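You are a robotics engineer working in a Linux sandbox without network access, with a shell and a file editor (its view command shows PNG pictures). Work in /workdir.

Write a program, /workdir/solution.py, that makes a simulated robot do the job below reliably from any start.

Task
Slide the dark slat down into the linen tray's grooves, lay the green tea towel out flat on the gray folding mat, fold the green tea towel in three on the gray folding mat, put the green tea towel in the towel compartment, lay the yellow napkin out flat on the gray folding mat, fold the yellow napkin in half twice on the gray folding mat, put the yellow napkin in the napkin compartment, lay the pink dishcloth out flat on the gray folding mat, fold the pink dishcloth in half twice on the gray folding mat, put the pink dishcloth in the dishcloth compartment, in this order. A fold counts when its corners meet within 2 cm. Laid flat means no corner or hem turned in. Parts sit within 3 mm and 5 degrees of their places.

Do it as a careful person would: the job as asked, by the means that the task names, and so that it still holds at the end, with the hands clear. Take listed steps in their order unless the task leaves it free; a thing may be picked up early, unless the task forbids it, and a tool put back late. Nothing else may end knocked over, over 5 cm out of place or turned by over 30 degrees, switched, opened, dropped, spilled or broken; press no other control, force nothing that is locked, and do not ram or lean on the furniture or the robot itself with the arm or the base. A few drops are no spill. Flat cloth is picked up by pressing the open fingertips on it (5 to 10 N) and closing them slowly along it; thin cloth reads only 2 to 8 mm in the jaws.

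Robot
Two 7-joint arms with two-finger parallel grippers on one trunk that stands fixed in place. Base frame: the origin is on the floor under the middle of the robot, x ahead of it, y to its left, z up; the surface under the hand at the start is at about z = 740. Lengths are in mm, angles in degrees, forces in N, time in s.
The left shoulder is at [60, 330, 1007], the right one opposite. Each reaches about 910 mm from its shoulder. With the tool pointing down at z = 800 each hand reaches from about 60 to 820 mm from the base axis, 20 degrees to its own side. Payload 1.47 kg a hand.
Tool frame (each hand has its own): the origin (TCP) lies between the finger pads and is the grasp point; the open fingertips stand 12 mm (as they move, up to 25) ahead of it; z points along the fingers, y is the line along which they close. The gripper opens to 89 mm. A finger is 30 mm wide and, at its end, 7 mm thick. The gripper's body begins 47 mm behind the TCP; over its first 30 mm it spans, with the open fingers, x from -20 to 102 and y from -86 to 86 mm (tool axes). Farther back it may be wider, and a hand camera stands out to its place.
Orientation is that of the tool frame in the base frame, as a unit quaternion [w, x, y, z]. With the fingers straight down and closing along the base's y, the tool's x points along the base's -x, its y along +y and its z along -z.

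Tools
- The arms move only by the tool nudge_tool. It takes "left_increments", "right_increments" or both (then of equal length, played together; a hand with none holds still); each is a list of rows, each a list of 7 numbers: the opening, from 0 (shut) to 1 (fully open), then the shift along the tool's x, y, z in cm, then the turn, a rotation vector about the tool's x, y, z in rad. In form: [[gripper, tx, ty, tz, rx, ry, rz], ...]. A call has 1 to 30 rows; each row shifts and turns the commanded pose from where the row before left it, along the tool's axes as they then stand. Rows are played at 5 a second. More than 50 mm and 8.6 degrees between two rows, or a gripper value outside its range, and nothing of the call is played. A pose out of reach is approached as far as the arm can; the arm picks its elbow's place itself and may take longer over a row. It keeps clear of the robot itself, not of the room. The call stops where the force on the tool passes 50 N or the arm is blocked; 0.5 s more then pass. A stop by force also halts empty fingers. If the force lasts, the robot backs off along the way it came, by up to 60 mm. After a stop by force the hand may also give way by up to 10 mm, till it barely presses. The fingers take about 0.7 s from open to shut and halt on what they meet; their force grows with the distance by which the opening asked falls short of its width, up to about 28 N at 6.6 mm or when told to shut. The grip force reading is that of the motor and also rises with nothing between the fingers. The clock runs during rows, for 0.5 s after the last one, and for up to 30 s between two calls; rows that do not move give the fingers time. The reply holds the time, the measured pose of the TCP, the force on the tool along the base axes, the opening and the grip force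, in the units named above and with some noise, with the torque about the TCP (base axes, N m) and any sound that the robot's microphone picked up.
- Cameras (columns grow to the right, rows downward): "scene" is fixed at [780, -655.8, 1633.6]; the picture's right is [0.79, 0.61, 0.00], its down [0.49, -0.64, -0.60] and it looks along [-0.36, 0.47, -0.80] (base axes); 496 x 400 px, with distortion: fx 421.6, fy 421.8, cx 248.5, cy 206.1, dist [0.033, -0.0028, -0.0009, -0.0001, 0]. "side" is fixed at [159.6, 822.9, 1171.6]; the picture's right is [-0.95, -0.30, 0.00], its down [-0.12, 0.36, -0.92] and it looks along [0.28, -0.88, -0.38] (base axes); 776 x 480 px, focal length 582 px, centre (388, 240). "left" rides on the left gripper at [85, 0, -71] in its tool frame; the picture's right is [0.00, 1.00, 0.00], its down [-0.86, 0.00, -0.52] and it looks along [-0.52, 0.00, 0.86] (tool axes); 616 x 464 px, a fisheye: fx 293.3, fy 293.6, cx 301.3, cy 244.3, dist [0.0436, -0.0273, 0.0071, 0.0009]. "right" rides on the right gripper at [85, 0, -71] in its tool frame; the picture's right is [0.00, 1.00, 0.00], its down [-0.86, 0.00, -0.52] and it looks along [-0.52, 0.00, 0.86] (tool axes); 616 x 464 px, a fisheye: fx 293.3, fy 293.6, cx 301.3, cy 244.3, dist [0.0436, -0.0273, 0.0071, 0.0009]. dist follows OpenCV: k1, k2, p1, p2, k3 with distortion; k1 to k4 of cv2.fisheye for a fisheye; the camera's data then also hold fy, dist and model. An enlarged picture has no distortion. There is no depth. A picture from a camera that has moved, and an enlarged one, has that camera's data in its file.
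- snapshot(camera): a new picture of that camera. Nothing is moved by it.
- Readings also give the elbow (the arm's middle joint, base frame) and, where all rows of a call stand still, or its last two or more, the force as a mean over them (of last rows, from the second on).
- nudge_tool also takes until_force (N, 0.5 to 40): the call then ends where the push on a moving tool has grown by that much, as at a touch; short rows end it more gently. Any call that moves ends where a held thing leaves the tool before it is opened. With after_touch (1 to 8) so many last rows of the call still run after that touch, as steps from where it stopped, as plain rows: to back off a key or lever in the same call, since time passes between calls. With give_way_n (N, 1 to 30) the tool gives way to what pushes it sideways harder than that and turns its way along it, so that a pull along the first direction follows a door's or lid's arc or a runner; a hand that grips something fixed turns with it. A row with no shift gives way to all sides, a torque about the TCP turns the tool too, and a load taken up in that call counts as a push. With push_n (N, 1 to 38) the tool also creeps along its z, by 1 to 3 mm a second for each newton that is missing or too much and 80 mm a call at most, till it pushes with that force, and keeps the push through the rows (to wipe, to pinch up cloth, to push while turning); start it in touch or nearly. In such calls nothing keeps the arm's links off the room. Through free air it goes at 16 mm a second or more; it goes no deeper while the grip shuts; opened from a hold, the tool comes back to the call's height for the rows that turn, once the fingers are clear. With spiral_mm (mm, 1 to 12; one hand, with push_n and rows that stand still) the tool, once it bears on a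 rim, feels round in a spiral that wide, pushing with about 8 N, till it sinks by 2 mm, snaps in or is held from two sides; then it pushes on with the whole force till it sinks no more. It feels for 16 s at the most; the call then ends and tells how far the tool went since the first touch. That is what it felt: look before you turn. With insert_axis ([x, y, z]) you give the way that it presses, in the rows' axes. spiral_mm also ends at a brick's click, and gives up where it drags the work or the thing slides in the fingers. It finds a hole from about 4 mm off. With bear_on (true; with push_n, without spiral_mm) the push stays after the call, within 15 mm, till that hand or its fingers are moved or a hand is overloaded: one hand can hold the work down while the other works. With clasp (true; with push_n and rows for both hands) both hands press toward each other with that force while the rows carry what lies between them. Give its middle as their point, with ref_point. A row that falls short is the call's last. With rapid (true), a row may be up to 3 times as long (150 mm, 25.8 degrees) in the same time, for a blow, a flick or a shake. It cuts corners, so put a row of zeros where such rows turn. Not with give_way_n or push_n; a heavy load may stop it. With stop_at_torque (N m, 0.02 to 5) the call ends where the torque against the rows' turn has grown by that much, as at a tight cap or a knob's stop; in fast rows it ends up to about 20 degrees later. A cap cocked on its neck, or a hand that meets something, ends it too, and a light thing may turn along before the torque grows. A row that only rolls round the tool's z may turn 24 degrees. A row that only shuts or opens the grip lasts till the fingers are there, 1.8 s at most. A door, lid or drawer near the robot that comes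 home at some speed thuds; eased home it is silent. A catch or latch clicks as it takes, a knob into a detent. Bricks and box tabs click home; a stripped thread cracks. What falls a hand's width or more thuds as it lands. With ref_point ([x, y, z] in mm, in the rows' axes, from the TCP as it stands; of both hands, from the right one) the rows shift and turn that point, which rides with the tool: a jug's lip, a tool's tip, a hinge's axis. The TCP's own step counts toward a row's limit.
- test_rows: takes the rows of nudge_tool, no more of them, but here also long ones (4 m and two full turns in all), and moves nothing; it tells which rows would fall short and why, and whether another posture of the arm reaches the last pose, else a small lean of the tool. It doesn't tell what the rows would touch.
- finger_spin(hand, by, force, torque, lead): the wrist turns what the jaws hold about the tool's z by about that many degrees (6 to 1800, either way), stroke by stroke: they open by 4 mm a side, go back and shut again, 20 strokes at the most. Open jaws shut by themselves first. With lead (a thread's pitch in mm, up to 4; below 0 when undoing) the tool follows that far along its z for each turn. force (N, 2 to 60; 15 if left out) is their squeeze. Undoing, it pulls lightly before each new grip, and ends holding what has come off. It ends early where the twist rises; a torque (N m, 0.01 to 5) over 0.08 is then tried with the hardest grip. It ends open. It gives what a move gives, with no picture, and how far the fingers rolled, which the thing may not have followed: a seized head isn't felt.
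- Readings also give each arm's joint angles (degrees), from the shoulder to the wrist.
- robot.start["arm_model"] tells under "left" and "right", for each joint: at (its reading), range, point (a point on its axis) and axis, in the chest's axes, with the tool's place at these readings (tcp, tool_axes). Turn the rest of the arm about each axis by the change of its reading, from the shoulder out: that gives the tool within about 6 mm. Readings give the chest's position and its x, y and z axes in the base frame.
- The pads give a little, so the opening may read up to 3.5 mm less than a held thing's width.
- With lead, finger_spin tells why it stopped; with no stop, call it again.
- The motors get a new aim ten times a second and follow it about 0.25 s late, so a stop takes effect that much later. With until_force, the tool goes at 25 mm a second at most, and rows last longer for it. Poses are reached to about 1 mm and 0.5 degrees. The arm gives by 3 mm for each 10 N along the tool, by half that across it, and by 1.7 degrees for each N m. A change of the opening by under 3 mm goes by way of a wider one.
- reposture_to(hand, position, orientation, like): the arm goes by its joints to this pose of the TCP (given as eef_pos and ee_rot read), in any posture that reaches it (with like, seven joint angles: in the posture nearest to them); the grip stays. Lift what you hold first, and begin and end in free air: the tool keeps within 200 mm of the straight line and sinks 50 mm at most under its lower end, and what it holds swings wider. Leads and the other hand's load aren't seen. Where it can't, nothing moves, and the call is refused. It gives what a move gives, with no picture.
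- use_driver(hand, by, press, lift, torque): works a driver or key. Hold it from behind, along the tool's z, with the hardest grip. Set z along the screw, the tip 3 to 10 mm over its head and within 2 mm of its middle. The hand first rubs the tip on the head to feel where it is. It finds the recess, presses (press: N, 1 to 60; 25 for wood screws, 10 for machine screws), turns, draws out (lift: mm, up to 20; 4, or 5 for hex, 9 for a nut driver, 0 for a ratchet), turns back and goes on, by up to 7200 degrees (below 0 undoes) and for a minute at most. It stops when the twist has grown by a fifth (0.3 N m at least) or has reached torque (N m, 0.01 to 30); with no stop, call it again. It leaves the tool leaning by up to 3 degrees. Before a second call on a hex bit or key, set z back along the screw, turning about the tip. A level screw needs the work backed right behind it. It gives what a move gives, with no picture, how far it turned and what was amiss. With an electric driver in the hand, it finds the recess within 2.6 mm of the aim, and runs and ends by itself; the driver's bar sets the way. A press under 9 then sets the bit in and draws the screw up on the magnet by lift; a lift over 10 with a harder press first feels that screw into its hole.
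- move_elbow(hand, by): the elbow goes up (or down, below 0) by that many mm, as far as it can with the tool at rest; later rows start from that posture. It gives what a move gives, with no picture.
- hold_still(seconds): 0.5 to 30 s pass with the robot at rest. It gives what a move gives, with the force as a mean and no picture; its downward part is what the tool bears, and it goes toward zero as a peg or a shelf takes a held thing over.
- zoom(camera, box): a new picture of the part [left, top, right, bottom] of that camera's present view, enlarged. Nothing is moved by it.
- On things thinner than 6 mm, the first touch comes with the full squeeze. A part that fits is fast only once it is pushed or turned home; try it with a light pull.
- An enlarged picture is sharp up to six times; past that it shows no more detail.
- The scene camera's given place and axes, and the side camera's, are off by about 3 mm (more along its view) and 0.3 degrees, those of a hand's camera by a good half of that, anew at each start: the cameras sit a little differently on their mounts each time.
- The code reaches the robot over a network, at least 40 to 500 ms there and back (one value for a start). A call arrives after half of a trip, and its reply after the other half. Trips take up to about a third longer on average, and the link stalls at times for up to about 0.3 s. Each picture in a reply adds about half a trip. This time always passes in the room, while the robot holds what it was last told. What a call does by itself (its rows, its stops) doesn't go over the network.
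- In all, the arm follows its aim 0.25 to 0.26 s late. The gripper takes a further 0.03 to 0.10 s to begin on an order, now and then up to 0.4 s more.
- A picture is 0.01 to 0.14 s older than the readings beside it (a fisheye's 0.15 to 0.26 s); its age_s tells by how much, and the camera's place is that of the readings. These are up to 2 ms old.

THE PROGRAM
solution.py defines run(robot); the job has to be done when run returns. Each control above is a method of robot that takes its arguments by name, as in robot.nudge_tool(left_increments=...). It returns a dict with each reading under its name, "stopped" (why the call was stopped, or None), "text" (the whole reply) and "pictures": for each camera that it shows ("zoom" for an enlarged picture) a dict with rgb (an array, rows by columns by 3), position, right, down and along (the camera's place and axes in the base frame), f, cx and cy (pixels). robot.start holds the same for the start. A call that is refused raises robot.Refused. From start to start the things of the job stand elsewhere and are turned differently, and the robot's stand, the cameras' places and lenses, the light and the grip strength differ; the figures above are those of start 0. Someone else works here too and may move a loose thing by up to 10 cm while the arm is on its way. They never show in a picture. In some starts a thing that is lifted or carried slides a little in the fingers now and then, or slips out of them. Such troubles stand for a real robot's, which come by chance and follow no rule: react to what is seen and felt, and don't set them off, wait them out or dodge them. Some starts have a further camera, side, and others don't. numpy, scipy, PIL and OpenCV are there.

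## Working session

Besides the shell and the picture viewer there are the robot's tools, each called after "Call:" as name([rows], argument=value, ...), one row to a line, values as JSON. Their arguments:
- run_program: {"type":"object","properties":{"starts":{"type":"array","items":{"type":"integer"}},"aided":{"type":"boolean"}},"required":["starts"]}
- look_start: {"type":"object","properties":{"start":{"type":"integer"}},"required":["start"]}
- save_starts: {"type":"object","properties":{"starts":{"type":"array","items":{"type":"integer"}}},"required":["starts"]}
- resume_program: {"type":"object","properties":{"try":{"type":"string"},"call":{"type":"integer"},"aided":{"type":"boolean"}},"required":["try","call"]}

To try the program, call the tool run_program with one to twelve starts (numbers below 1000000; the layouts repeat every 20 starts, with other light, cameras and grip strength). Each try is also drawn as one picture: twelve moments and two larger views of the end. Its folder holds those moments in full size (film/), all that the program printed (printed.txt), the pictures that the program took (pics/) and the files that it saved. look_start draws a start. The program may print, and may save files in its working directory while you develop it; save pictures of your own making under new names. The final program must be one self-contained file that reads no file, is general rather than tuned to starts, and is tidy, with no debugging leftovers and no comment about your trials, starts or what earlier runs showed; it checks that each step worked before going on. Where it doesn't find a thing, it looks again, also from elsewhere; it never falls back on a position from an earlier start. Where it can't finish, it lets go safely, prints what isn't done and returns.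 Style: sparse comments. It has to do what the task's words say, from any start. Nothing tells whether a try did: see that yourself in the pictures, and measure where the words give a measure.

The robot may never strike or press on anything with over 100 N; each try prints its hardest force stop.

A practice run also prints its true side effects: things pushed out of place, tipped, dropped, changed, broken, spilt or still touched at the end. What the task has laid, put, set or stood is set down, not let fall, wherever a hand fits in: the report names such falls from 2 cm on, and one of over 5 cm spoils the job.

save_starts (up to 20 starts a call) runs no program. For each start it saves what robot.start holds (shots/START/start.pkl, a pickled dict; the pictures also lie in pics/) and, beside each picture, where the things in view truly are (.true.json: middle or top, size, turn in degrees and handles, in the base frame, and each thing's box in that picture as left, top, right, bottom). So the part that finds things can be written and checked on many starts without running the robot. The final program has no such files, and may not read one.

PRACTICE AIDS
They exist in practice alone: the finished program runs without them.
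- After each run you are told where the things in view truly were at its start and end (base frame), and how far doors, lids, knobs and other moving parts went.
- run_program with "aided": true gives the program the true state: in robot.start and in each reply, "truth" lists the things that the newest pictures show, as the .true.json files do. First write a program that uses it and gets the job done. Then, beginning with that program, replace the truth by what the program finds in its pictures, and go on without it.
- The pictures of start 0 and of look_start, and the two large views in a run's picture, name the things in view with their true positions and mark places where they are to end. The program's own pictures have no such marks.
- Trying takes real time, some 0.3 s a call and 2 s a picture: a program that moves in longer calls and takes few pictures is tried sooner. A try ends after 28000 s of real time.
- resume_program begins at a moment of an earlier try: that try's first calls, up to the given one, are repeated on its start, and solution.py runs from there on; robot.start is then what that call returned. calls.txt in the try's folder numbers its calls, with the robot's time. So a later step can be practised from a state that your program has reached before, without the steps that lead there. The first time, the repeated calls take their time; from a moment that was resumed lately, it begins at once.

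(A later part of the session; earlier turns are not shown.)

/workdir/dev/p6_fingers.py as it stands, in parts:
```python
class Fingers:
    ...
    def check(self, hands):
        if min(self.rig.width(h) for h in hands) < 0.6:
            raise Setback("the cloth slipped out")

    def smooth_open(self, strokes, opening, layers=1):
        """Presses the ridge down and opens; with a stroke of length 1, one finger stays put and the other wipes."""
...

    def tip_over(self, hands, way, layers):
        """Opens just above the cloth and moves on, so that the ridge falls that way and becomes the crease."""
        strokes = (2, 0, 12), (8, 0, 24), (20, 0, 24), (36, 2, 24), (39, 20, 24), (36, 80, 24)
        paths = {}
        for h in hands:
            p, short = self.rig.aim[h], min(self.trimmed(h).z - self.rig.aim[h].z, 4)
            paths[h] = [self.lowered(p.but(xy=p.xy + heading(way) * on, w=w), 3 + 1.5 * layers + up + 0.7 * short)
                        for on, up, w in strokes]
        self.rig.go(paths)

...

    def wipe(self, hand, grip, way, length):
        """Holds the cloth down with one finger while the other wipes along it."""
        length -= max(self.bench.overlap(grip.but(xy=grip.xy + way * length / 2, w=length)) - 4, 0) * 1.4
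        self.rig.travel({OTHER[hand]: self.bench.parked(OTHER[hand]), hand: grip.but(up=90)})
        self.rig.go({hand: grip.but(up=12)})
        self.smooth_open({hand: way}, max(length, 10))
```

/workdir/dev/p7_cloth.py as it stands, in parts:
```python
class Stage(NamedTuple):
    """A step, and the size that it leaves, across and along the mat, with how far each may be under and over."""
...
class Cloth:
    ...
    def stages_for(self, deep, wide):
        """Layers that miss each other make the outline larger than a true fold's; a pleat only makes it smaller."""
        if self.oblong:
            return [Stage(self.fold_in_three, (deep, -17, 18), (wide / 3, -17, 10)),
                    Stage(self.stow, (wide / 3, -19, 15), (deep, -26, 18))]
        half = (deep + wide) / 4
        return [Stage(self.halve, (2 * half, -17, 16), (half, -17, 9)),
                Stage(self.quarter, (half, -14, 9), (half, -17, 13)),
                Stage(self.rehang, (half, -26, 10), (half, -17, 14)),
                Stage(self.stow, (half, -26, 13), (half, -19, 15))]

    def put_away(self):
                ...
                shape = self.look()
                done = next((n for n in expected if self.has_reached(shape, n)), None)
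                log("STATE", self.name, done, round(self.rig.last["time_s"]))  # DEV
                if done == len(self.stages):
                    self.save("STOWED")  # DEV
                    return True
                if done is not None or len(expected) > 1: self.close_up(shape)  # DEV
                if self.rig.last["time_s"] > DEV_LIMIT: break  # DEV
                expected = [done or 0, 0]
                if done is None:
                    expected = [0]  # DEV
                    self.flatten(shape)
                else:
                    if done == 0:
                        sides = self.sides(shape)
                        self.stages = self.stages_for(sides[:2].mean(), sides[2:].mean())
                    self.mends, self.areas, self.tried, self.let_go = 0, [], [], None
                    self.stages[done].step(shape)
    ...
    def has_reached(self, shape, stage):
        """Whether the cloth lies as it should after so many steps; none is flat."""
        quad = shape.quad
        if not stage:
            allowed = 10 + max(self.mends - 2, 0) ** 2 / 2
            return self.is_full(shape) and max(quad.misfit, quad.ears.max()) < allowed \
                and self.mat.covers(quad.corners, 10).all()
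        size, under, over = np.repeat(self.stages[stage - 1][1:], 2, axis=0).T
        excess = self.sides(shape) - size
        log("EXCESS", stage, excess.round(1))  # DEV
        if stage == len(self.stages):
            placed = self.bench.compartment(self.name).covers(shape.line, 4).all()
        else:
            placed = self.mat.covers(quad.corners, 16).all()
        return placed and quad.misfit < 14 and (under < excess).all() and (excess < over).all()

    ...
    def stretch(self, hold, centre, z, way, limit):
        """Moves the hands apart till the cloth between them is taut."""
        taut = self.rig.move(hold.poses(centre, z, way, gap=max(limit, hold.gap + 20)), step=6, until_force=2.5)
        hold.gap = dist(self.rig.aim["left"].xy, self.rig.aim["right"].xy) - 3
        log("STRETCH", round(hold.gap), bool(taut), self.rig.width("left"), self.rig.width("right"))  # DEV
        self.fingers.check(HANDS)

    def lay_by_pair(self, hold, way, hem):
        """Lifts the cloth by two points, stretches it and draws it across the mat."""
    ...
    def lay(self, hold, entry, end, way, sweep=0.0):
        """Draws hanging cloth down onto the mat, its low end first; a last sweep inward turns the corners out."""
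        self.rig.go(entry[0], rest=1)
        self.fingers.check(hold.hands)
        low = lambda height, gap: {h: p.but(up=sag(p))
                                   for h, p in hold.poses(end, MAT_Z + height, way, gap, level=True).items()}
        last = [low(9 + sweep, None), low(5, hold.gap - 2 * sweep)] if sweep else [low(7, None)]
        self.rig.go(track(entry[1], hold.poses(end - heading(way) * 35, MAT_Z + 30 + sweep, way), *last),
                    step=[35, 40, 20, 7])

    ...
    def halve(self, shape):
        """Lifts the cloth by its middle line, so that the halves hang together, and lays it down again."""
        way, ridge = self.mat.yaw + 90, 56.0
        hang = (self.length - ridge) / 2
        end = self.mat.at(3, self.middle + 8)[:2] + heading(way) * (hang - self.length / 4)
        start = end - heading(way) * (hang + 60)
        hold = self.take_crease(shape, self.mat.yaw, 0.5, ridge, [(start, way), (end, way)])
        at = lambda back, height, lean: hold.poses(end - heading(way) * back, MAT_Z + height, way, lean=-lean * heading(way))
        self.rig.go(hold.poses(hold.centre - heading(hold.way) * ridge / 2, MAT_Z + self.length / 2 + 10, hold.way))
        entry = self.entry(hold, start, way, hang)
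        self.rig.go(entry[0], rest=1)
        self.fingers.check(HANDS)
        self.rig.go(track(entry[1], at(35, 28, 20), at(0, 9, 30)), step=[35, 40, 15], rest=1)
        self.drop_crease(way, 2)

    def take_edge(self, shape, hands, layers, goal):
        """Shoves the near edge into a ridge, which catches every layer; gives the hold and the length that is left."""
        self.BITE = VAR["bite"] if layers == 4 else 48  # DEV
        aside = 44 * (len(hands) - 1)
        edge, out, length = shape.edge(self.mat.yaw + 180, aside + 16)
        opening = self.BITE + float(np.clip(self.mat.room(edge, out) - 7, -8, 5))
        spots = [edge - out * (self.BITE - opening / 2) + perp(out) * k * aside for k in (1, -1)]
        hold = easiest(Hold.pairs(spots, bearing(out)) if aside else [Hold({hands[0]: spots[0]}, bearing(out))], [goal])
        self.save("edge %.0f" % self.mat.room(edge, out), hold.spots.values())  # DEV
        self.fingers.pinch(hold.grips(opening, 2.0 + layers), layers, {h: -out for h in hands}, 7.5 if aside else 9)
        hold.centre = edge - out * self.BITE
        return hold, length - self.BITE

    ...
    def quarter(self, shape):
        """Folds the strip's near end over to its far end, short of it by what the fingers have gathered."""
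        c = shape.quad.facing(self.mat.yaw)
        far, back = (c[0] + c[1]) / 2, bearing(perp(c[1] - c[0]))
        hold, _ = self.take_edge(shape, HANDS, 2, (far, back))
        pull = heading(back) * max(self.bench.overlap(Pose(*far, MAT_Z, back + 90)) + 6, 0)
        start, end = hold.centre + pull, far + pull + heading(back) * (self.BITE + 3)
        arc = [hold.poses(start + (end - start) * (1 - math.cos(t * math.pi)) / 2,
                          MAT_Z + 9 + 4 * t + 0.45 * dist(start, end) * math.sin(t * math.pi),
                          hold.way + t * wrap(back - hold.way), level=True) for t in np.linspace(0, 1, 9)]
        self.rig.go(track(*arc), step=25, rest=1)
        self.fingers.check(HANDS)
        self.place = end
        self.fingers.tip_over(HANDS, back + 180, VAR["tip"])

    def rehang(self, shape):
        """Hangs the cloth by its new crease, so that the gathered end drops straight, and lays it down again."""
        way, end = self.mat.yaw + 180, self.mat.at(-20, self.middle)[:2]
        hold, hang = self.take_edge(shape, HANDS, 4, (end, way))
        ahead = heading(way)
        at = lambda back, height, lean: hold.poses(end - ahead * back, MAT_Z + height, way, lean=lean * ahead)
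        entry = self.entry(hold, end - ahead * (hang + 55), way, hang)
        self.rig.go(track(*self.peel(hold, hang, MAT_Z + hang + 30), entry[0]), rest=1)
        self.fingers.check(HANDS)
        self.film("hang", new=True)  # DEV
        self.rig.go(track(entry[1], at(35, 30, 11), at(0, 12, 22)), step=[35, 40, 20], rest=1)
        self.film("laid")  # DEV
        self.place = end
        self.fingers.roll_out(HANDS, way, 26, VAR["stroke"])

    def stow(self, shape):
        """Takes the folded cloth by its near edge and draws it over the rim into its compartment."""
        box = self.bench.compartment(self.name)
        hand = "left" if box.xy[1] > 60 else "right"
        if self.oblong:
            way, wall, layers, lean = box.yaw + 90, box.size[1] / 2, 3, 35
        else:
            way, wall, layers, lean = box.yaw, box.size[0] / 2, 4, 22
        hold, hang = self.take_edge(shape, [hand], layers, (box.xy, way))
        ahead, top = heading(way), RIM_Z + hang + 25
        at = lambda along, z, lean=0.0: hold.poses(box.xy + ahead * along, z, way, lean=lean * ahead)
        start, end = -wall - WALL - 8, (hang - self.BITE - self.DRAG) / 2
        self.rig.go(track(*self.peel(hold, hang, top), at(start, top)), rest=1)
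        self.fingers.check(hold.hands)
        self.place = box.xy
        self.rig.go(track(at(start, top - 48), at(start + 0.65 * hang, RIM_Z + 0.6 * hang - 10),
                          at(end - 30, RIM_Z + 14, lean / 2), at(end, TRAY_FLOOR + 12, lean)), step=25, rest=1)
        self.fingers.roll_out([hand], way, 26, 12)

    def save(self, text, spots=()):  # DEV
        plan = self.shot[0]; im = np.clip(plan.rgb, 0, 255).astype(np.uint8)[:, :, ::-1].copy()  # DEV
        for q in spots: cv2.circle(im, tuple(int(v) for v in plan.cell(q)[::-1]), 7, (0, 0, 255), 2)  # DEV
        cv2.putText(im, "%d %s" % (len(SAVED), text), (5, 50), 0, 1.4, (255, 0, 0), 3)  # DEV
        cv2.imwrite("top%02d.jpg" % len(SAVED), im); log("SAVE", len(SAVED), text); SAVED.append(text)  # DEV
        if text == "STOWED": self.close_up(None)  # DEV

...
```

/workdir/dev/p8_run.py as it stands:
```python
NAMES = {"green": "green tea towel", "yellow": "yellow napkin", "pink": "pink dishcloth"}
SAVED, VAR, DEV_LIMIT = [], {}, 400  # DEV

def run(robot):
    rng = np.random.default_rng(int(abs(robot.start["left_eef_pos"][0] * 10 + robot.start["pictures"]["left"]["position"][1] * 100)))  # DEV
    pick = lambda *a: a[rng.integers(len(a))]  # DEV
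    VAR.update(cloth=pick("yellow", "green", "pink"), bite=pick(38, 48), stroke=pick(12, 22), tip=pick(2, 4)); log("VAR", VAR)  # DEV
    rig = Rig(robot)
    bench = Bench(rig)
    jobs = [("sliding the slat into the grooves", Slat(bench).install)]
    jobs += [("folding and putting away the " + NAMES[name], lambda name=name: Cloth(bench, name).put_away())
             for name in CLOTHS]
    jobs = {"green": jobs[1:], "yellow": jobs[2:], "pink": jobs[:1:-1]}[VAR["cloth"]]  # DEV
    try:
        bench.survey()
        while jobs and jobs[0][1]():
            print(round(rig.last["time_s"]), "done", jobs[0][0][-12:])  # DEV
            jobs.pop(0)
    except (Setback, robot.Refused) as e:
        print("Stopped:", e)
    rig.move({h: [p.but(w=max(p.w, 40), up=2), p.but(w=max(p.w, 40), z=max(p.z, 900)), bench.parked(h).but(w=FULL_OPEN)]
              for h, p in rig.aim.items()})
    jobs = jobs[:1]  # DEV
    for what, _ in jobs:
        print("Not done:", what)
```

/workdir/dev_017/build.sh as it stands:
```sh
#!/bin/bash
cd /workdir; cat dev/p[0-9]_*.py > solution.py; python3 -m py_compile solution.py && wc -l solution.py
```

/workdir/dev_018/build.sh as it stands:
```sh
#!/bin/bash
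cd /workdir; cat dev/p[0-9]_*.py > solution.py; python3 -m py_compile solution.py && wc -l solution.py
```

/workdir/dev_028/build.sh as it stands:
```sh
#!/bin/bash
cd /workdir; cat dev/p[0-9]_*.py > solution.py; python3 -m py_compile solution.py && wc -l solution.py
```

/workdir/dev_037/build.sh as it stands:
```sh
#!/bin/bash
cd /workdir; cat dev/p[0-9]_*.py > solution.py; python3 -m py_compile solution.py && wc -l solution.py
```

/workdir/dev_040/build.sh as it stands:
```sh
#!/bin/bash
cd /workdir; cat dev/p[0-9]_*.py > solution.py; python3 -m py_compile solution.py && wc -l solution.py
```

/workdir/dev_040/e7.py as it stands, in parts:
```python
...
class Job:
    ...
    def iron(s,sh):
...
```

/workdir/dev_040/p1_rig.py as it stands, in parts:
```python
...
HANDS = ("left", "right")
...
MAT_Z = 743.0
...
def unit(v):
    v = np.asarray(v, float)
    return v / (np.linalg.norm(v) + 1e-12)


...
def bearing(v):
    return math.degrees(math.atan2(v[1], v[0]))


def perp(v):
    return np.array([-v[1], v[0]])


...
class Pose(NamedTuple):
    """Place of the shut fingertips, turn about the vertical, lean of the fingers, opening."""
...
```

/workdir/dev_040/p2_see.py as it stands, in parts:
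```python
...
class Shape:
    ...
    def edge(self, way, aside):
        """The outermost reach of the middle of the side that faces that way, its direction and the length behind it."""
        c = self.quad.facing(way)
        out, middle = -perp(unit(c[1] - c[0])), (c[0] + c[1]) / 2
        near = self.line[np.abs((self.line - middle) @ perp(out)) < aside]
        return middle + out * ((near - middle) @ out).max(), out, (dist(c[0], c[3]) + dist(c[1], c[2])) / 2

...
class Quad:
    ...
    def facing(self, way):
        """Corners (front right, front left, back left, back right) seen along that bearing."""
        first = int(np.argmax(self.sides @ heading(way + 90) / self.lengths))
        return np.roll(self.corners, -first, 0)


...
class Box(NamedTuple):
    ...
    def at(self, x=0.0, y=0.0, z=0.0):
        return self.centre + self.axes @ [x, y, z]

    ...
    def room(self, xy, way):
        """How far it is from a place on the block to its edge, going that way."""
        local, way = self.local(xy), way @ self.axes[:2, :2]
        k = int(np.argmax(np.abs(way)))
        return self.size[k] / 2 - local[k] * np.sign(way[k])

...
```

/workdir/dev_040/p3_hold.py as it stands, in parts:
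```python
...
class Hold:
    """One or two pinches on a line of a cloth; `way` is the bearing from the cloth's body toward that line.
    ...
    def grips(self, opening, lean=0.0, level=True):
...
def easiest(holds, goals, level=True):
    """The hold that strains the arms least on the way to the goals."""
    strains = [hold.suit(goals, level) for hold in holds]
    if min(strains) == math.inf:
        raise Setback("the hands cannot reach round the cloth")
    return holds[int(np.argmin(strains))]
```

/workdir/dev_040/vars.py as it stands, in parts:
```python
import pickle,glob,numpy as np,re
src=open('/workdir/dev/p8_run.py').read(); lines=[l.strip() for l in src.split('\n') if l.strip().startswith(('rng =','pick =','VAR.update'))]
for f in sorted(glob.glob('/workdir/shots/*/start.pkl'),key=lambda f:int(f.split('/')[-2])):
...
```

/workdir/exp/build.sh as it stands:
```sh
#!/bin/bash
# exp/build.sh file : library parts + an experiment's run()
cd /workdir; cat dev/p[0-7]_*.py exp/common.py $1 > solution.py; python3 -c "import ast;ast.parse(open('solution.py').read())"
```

View /tmp/o.png

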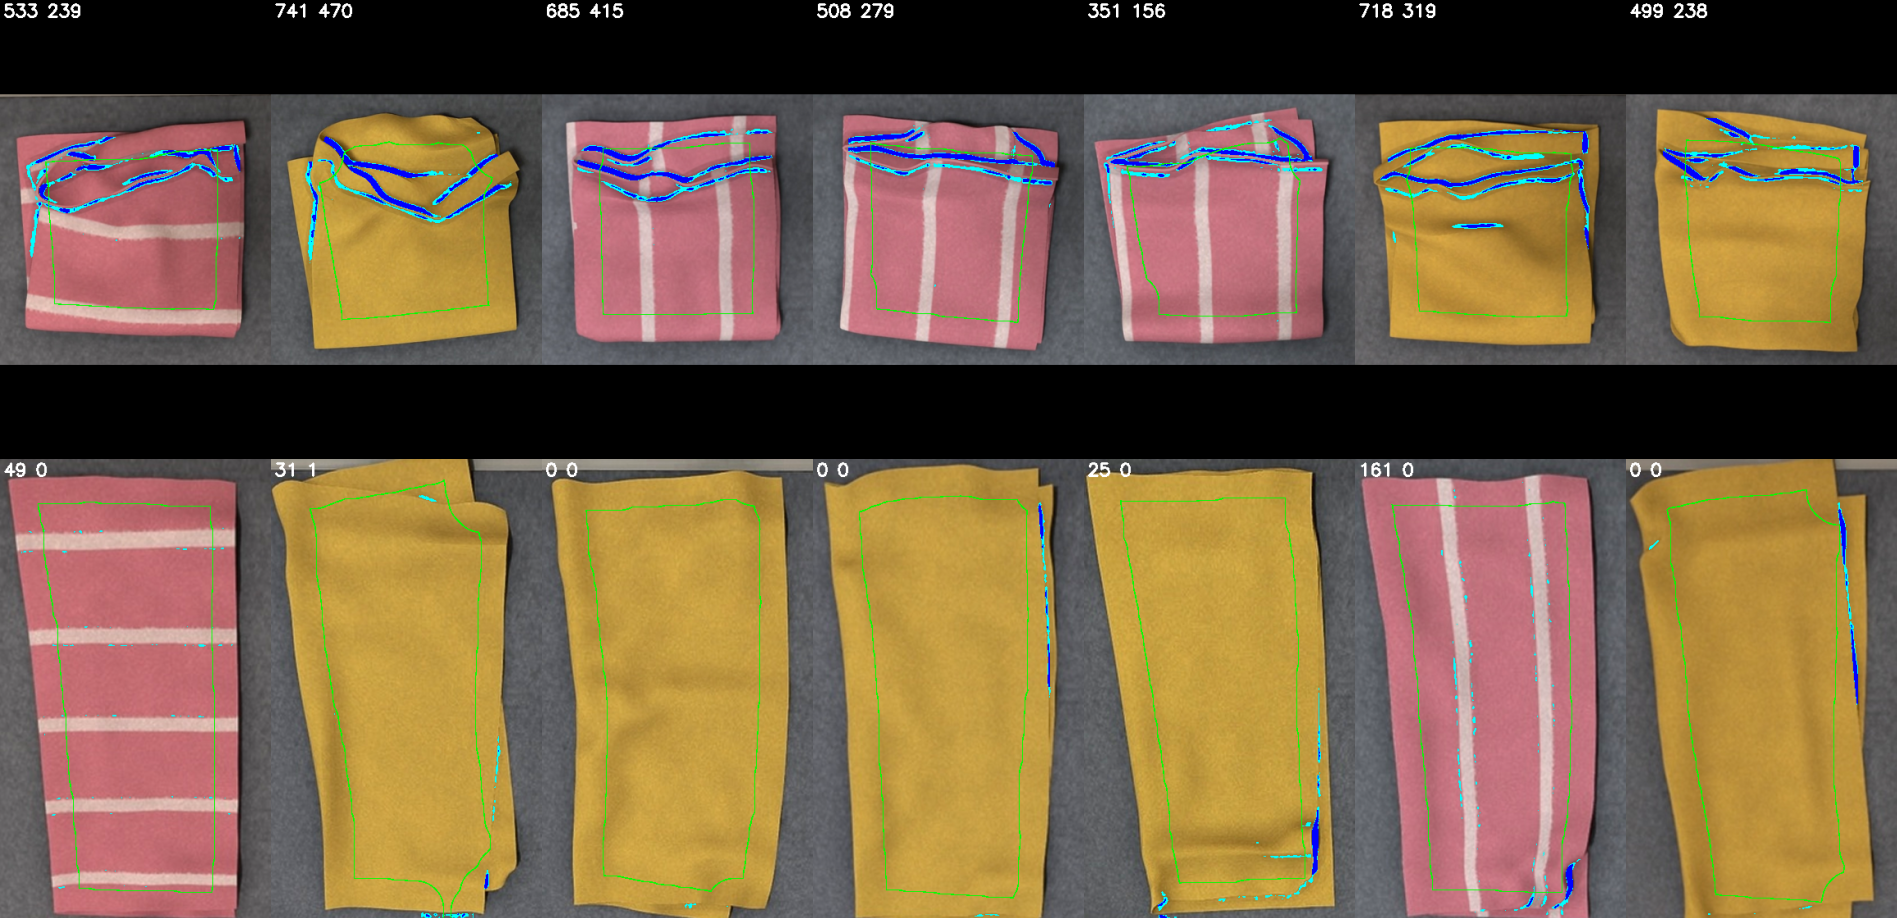

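```bash
cd /workdir; cp -r dev dev_041; python3 - <<'E'
import re
p='dev/p7_cloth.py'; s=open(p).read()
a=s.index('    def rehang(self, shape):'); b=s.index('    def stow(self, shape):')
s=s[:a]+'''    def iron(self, shape):
        """Wipes the hem that the fingers have kinked down onto the far edge."""
        c = shape.quad.facing(self.mat.yaw)
        way = -perp(unit(c[1] - c[0]))
        self.save("iron")  # DEV
        for share in (0.5,) if self.tried else (0.83, 0.17):
            spot = c[0] + (c[1] - c[0]) * share - way * 64
            hold = easiest([Hold({"right": spot}, bearing(way))], [])
            self.fingers.wipe("right", hold.grips(0, -VAR["lean"])["right"], way, 68, 4)

    def iron2(self, shape):  # DEV
        self.tried = [0]; self.iron(shape); self.tried = []  # DEV

'''+s[b:]
s=s.replace('''                Stage(self.quarter, (half, -14, 9), (half, -17, 13)),
                Stage(self.rehang, (half, -26, 10), (half, -17, 14)),
                Stage(self.stow, (half, -26, 13), (half, -19, 15))]''','''                Stage(self.quarter, (half, -34, 29), (half, -27, 23)),
                Stage(self.iron, (half, -34, 29), (half, -27, 23)),
                Stage(self.iron2, (half, -34, 29), (half, -27, 23)),  # DEV
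                Stage(self.stow, (half, -46, 33), (half, -39, 35))]''')
s=s.replace("return placed and quad.misfit < 14 and","return placed and quad.misfit < (16 if stage == 1 else 30) and")
s=s.replace("allowed = 10 + max(self.mends - 2, 0) ** 2 / 2","allowed = 10 + max(self.mends - 2, 0) ** 2 / 2\n            allowed += 4  # DEV")
s=s.replace('''        self.BITE = VAR["bite"] if layers == 4 else 48  # DEV
''','')
s=s.replace("opening = self.BITE + float(np.clip(self.mat.room(edge, out) - 7, -8, 5))",
 "room = min(self.mat.room(edge + perp(out) * k * (aside + 15), out) for k in (1, -1))\n        opening = self.BITE + float(np.clip(room - 9, -8, 5))")
s=s.replace('self.save("edge %.0f" % self.mat.room(edge, out), hold.spots.values())','self.save("edge %.0f" % room, hold.spots.values())')
s=s.replace("hold, _ = self.take_edge(shape, HANDS, 2, (far, back))",'hold, _ = self.take_edge(shape, HANDS[-VAR["hands"]:], 2, (far, back))')
s=s.replace("Pose(*far, MAT_Z, back + 90)) + 6, 0)","Pose(*far, MAT_Z, back + 90)) + 12, 0)")
s=s.replace('''        self.fingers.check(HANDS)
        self.place = end
        self.fingers.tip_over(HANDS, back + 180, VAR["tip"])''','''        self.fingers.check(hold.hands)
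        self.place = end
        self.fingers.tip_over(hold.hands, back + 180, 4, VAR["on"])''')
s=s.replace("end = self.mat.at(3, self.middle + 8)[:2]","end = self.mat.at(7, self.middle + 8)[:2]")
s=s.replace("expected = [done or 0, 0]\n","expected = [done or 0, 0] if (done or 0) < 2 else [0]\n")
open(p,'w').write(s)
p='dev/p6_fingers.py'; s=open(p).read()
s=s.replace("def tip_over(self, hands, way, layers):","def tip_over(self, hands, way, layers, stroke=36):")
s=s.replace("strokes = (2, 0, 12), (8, 0, 24), (20, 0, 24), (36, 2, 24), (39, 20, 24), (36, 80, 24)",
 "strokes = (2, 0, 12), (8, 0, 24), (20, 0, 24), (36, 2, 24), (stroke + 1, 2, 24), (stroke + 3, 20, 24), (stroke, 80, 24)")
s=s.replace("def wipe(self, hand, grip, way, length):","def wipe(self, hand, grip, way, length, layers=1):")
s=s.replace("self.smooth_open({hand: way}, max(length, 10))","self.smooth_open({hand: way}, max(length, 10), layers)")
open(p,'w').write(s)
p='dev/p8_run.py'; s=open(p).read()
s=s.replace('VAR.update(cloth=pick("yellow", "green", "pink"), bite=pick(38, 48), stroke=pick(12, 22), tip=pick(2, 4))','VAR.update(cloth=pick("yellow", "pink"), hands=pick(1, 2), on=pick(36, 54), lean=pick(0.5, 1.8))')
s=s.replace("SAVED, VAR, DEV_LIMIT = [], {}, 400","SAVED, VAR, DEV_LIMIT = [], {}, 360")
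open(p,'w').write(s)
E
cat dev/vars.py; cat dev/t.py | head -80; bash dev/build.sh
```

```text
import pickle,glob,numpy as np,re
src=open('/workdir/dev/p8_run.py').read(); lines=[l.strip() for l in src.split('\n') if l.strip().startswith(('rng =','pick =','VAR.update'))]
for f in sorted(glob.glob('/workdir/shots/*/start.pkl'),key=lambda f:int(f.split('/')[-2])):
    class R: start=pickle.load(open(f,'rb'))
    g=dict(np=np,robot=R,VAR={},CLOTHS=['green','yellow','pink'],log=lambda *a:None); exec('\n'.join(lines),g)
    print(f.split('/')[-2],*g['VAR'].values(),end=' | ')
import sys,os,glob,traceback; sys.path.insert(0,'/workdir/dev'); os.makedirs('/tmp/mk',exist_ok=True); os.chdir('/tmp/mk')
from mock import *
src=''.join(open(f).read() for f in sorted(glob.glob('/workdir/dev/p[0-9]_*.py')))
Mock.zoom=lambda s,camera,box:{'pictures':{'zoom':{'rgb':np.full((4,4,3),9,np.uint8)}}}
a,b=int(sys.argv[1]),int(sys.argv[2])
for idx in range(a,b):
    rng=np.random.default_rng(idx)
    name='GYK'[idx%3]; n={'G':'green','Y':'yellow','K':'pink'}[name]
    heap={'G':rect((374,-418),110,170,10),'Y':rect((387,293),120,170,30),'K':rect((540,346),80,170,0)}[name]
    def blob():
        k=rng.integers(3,8); t=np.sort(rng.uniform(0,6.28,k)); r=rng.uniform(70,190,k)
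        return np.c_[400+rng.normal(0,25)+0.75*r*np.cos(t),-70+rng.normal(0,40)+r*np.sin(t)]
    cone=[[[390,-250],[310,0],[480,120],[500,-40]] if idx%2 else rect((400,-70),240,200,25*idx)]
    if idx>=6: cone+=[blob() for _ in range(3)]
    c=np.array([400,-70])+(rng.normal(0,8,2) if idx>=6 else 0); y=rng.normal(0,4)
    L={'Y':260,'K':256}.get(name)
    seq=[heap]+cone+([rect(c,250,416,y),rect(c,270,416,y),rect((400,-70),270,416,2),rect((400,60),270,140),rect((652,-314),140,270)] if name=='G' else [rect(c,L,235,y),rect(c,L,L,y),rect((400,-70),L,L,3),rect((404,-10),L,130,y),rect((464,-10),130,130,y),rect((400,-10),130,130,y),rect((652,-53 if name=='Y' else 131),130,130)])
    g={}; exec(src.replace('{"green": jobs[1:], "yellow": jobs[2:], "pink": jobs[:1:-1]}[VAR["cloth"]]','jobs[1:]'),g); m=Mock(idx%20,[[(n,p)] for p in seq]); m.t=31
    def survey(self): self.tray=g['Box'].level((652,-130),740,0,g['TRAY_SIZE']); self.mat=g['Box'].level((401,-70),740,0,g['MAT_SIZE'])
    g['Bench'].survey=survey; g['Bench'].recheck_tray=lambda s,v:None; g['Slat'].install=lambda s:True
    g['CLOTHS']={n:g['CLOTHS'][n]}
    oplan=g['Rig'].plan
    def plan(self,*a):
        c=oplan(self,*a)
        for h,ps in c.items():
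            j=max(abs(g['wrist_turn'](h,p.xy,p.yaw)) for p in ps[1:]); st=max(g['stretch_of'](h,p) for p in ps[1:])
            if j>160 or st>645: print('  LIMIT',idx,h,round(j),round(st),np.round(ps[-1]),[f.name for f in traceback.extract_stack()[-6:-2]])
        return c
    g['Rig'].plan=plan
    try: g['run'](m)
    except Exception: traceback.print_exc(limit=-3)
    print('==',idx,n,round(m.t),m.k,len(seq),g['SAVED'])
1781 solution.py
```

```bash
cd /workdir; sed -i 's/rect((464,-10),130,130,y),rect((400,-10),130,130,y),/rect((454,-10),130,130,y),rect((454,-10),130,130,y),rect((454,-10),130,130,y),/' dev/t.py; sed -i 's/g\['"'"'CLOTHS'"'"'\]={n:/g["DEV_LIMIT"]=900; g['"'"'CLOTHS'"'"']={n:/' dev/t.py; timeout 500 python3 dev/t.py 1 6 2>&1 | cut -c1-260; python3 dev/vars.py
```

```text
196 done ellow napkin
== 1 yellow 199 9 10 ['drag', '0.7 180 hem', '2.0 0 hem', 'crease', 'crease', 'edge 15', 'iron', 'iron', 'edge 131', 'STOWED']
202 done nk dishcloth
== 2 pink 204 9 10 ['drag', '2.0 0 hem', '2.0 0 hem', 'crease', 'crease', 'edge 17', 'iron', 'iron', 'edge 131', 'STOWED']
163 done en tea towel
== 3 green 165 6 7 ['drag', '0.5 0 diag', '2.2 0 hem', '2.1 180 hem', 'crease', 'edge 8', 'STOWED']
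196 done ellow napkin
== 4 yellow 199 9 10 ['drag', '1.9 180 hem', '1.9 0 hem', 'crease', 'crease', 'edge 14', 'iron', 'iron', 'edge 131', 'STOWED']
200 done nk dishcloth
== 5 pink 202 9 10 ['drag', '0.6 180 hem', '1.9 0 hem', 'crease', 'crease', 'edge 15', 'iron', 'iron', 'edge 130', 'STOWED']
0 pink 2 36 0.5 | 1 yellow 2 36 1.8 | 2 yellow 2 36 0.5 | 3 yellow 1 54 0.5 | 4 pink 2 36 1.8 | 5 yellow 2 36 0.5 | 6 pink 2 36 1.8 | 7 yellow 2 36 0.5 | 8 yellow 1 54 1.8 | 9 pink 2 36 0.5 | 10 pink 2 36 1.8 | 11 pink 2 54 0.5 | 12 pink 1 36 0.5 | 13 yellow 1 36 1.8 | 14 pink 1 36 1.8 | 15 yellow 2 54 1.8 | 16 pink 2 36 0.5 | 17 pink 2 36 0.5 | 18 pink 1 36 0.5 | 19 yellow 1 54 0.5 | 30 pink 1 54 1.8 | 34 pink 1 36 0.5 | 35 pink 1 54 0.5 | 36 yellow 1 54 0.5 | 37 pink 1 54 0.5 | 38 pink 1 54 1.8 | 39 pink 2 36 1.8 | 40 yellow 2 36 0.5 | 41 yellow 2 36 0.5 | 42 yellow 2 36 0.5 | 43 pink 1 36 0.5 | 44 pink 2 36 0.5 | 45 pink 2 54 1.8 | 46 yellow 2 54 0.5 | 47 pink 2 36 0.5 | 48 pink 1 36 1.8 | 49 pink 1 36 0.5 | 50 pink 1 54 1.8 | 51 yellow 1 36 1.8 | 52 yellow 1 54 1.8 | 
```

```bash
cd /workdir; sed -i 's/DEV_LIMIT = \[\], {}, 360/DEV_LIMIT = [], {}, 1/' solution.py; grep -n "DEV_LIMIT =" solution.py
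```

```text
1757:SAVED, VAR, DEV_LIMIT = [], {}, 1  # DEV
```

Call:
run_program(starts=[2])

```text
start 2: the program ran to its end; ended at 13 s after 10 calls; force stops 0; side effects: none; picture: runs/042_start2/film.png
truly, at the start (base frame, mm): dark slat middle [499.0, -445.0, 773.0], turned -2.0 degrees; green tea towel middle [374.0, -418.0, 758.0]; gray folding mat top [401.0, -70.0, 743.0], turned -90.0 degrees; towel compartment top [652.0, -314.0, 746.0], turned -90.0 degrees; yellow napkin middle [387.0, 293.0, 759.0]; napkin compartment top [652.0, -53.0, 746.0], turned -90.0 degrees; pink dishcloth middle [540.0, 346.0, 756.0]; dishcloth compartment top [652.0, 131.0, 746.0], turned -90.0 degrees; linen tray middle [652.0, -130.0, 761.0], turned -90.0 degrees; slat stand middle [499.0, -445.0, 751.0], turned -2.0 degrees
truly, at the end (base frame, mm): dark slat middle [499.0, -445.0, 773.0], turned -2.0 degrees; green tea towel middle [374.0, -418.0, 758.0]; gray folding mat top [401.0, -70.0, 743.0], turned -90.0 degrees; towel compartment top [652.0, -314.0, 746.0], turned -90.0 degrees; yellow napkin middle [387.0, 293.0, 759.0]; napkin compartment top [652.0, -53.0, 746.0], turned -90.0 degrees; pink dishcloth middle [540.0, 346.0, 756.0]; dishcloth compartment top [652.0, 131.0, 746.0], turned -90.0 degrees; slat stand middle [499.0, -445.0, 751.0], turned -2.0 degrees; linen tray middle [652.0, -130.0, 761.0], turned -90.0 degrees
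Not done: folding and putting away the yellow napkin
```

Call:
run_program(starts=[4])

```text
start 4: the program ran to its end; ended at 10 s after 9 calls; force stops 0; side effects: none; picture: runs/043_start4/film.png
truly, at the start (base frame, mm): dark slat middle [481.0, -468.0, 773.0], turned -5.0 degrees; green tea towel middle [374.0, -418.0, 758.0]; gray folding mat top [401.0, -70.0, 743.0], turned -90.0 degrees; towel compartment top [652.0, -314.0, 746.0], turned -90.0 degrees; yellow napkin middle [387.0, 293.0, 759.0]; napkin compartment top [652.0, -53.0, 746.0], turned -90.0 degrees; pink dishcloth middle [540.0, 346.0, 756.0]; dishcloth compartment top [652.0, 131.0, 746.0], turned -90.0 degrees; linen tray middle [652.0, -130.0, 761.0], turned -90.0 degrees; slat stand middle [481.0, -468.0, 751.0], turned -5.0 degrees
truly, at the end (base frame, mm): dark slat middle [481.0, -468.0, 773.0], turned -5.0 degrees; green tea towel middle [374.0, -418.0, 758.0]; gray folding mat top [401.0, -70.0, 743.0], turned -90.0 degrees; towel compartment top [652.0, -314.0, 746.0], turned -90.0 degrees; yellow napkin middle [387.0, 293.0, 759.0]; napkin compartment top [652.0, -53.0, 746.0], turned -90.0 degrees; pink dishcloth middle [540.0, 346.0, 756.0]; dishcloth compartment top [652.0, 131.0, 746.0], turned -90.0 degrees; slat stand middle [481.0, -468.0, 751.0], turned -5.0 degrees; linen tray middle [652.0, -130.0, 761.0], turned -90.0 degrees
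Not done: folding and putting away the pink dishcloth
```

```bash
cd /workdir; ls -ld --time-style=full-iso runs/04[23]*; ls -l --time-style=full-iso runs/04[23]*/{log.txt,calls.txt}
```

```text
drwxr-xr-x 4 agent agent 4096 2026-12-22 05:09:18.353193400 +0000 runs/042_start2
drwxr-xr-x 4 agent agent 4096 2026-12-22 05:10:56.505196783 +0000 runs/043_start4
-rw-r--r-- 1 agent agent  186 1970-01-01 00:00:00.000000000 +0000 runs/042_start2/calls.txt
-rw-r--r-- 1 agent agent 1427 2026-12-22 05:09:09.821193106 +0000 runs/042_start2/log.txt
-rw-r--r-- 1 agent agent  162 1970-01-01 00:00:00.000000000 +0000 runs/043_start4/calls.txt
-rw-r--r-- 1 agent agent 1288 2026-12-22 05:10:46.497196438 +0000 runs/043_start4/log.txt
```

```bash
cd /workdir; bash dev/build.sh; grep -n "DEV_LIMIT =" solution.py
```

```text
1781 solution.py
1757:SAVED, VAR, DEV_LIMIT = [], {}, 360  # DEV
```

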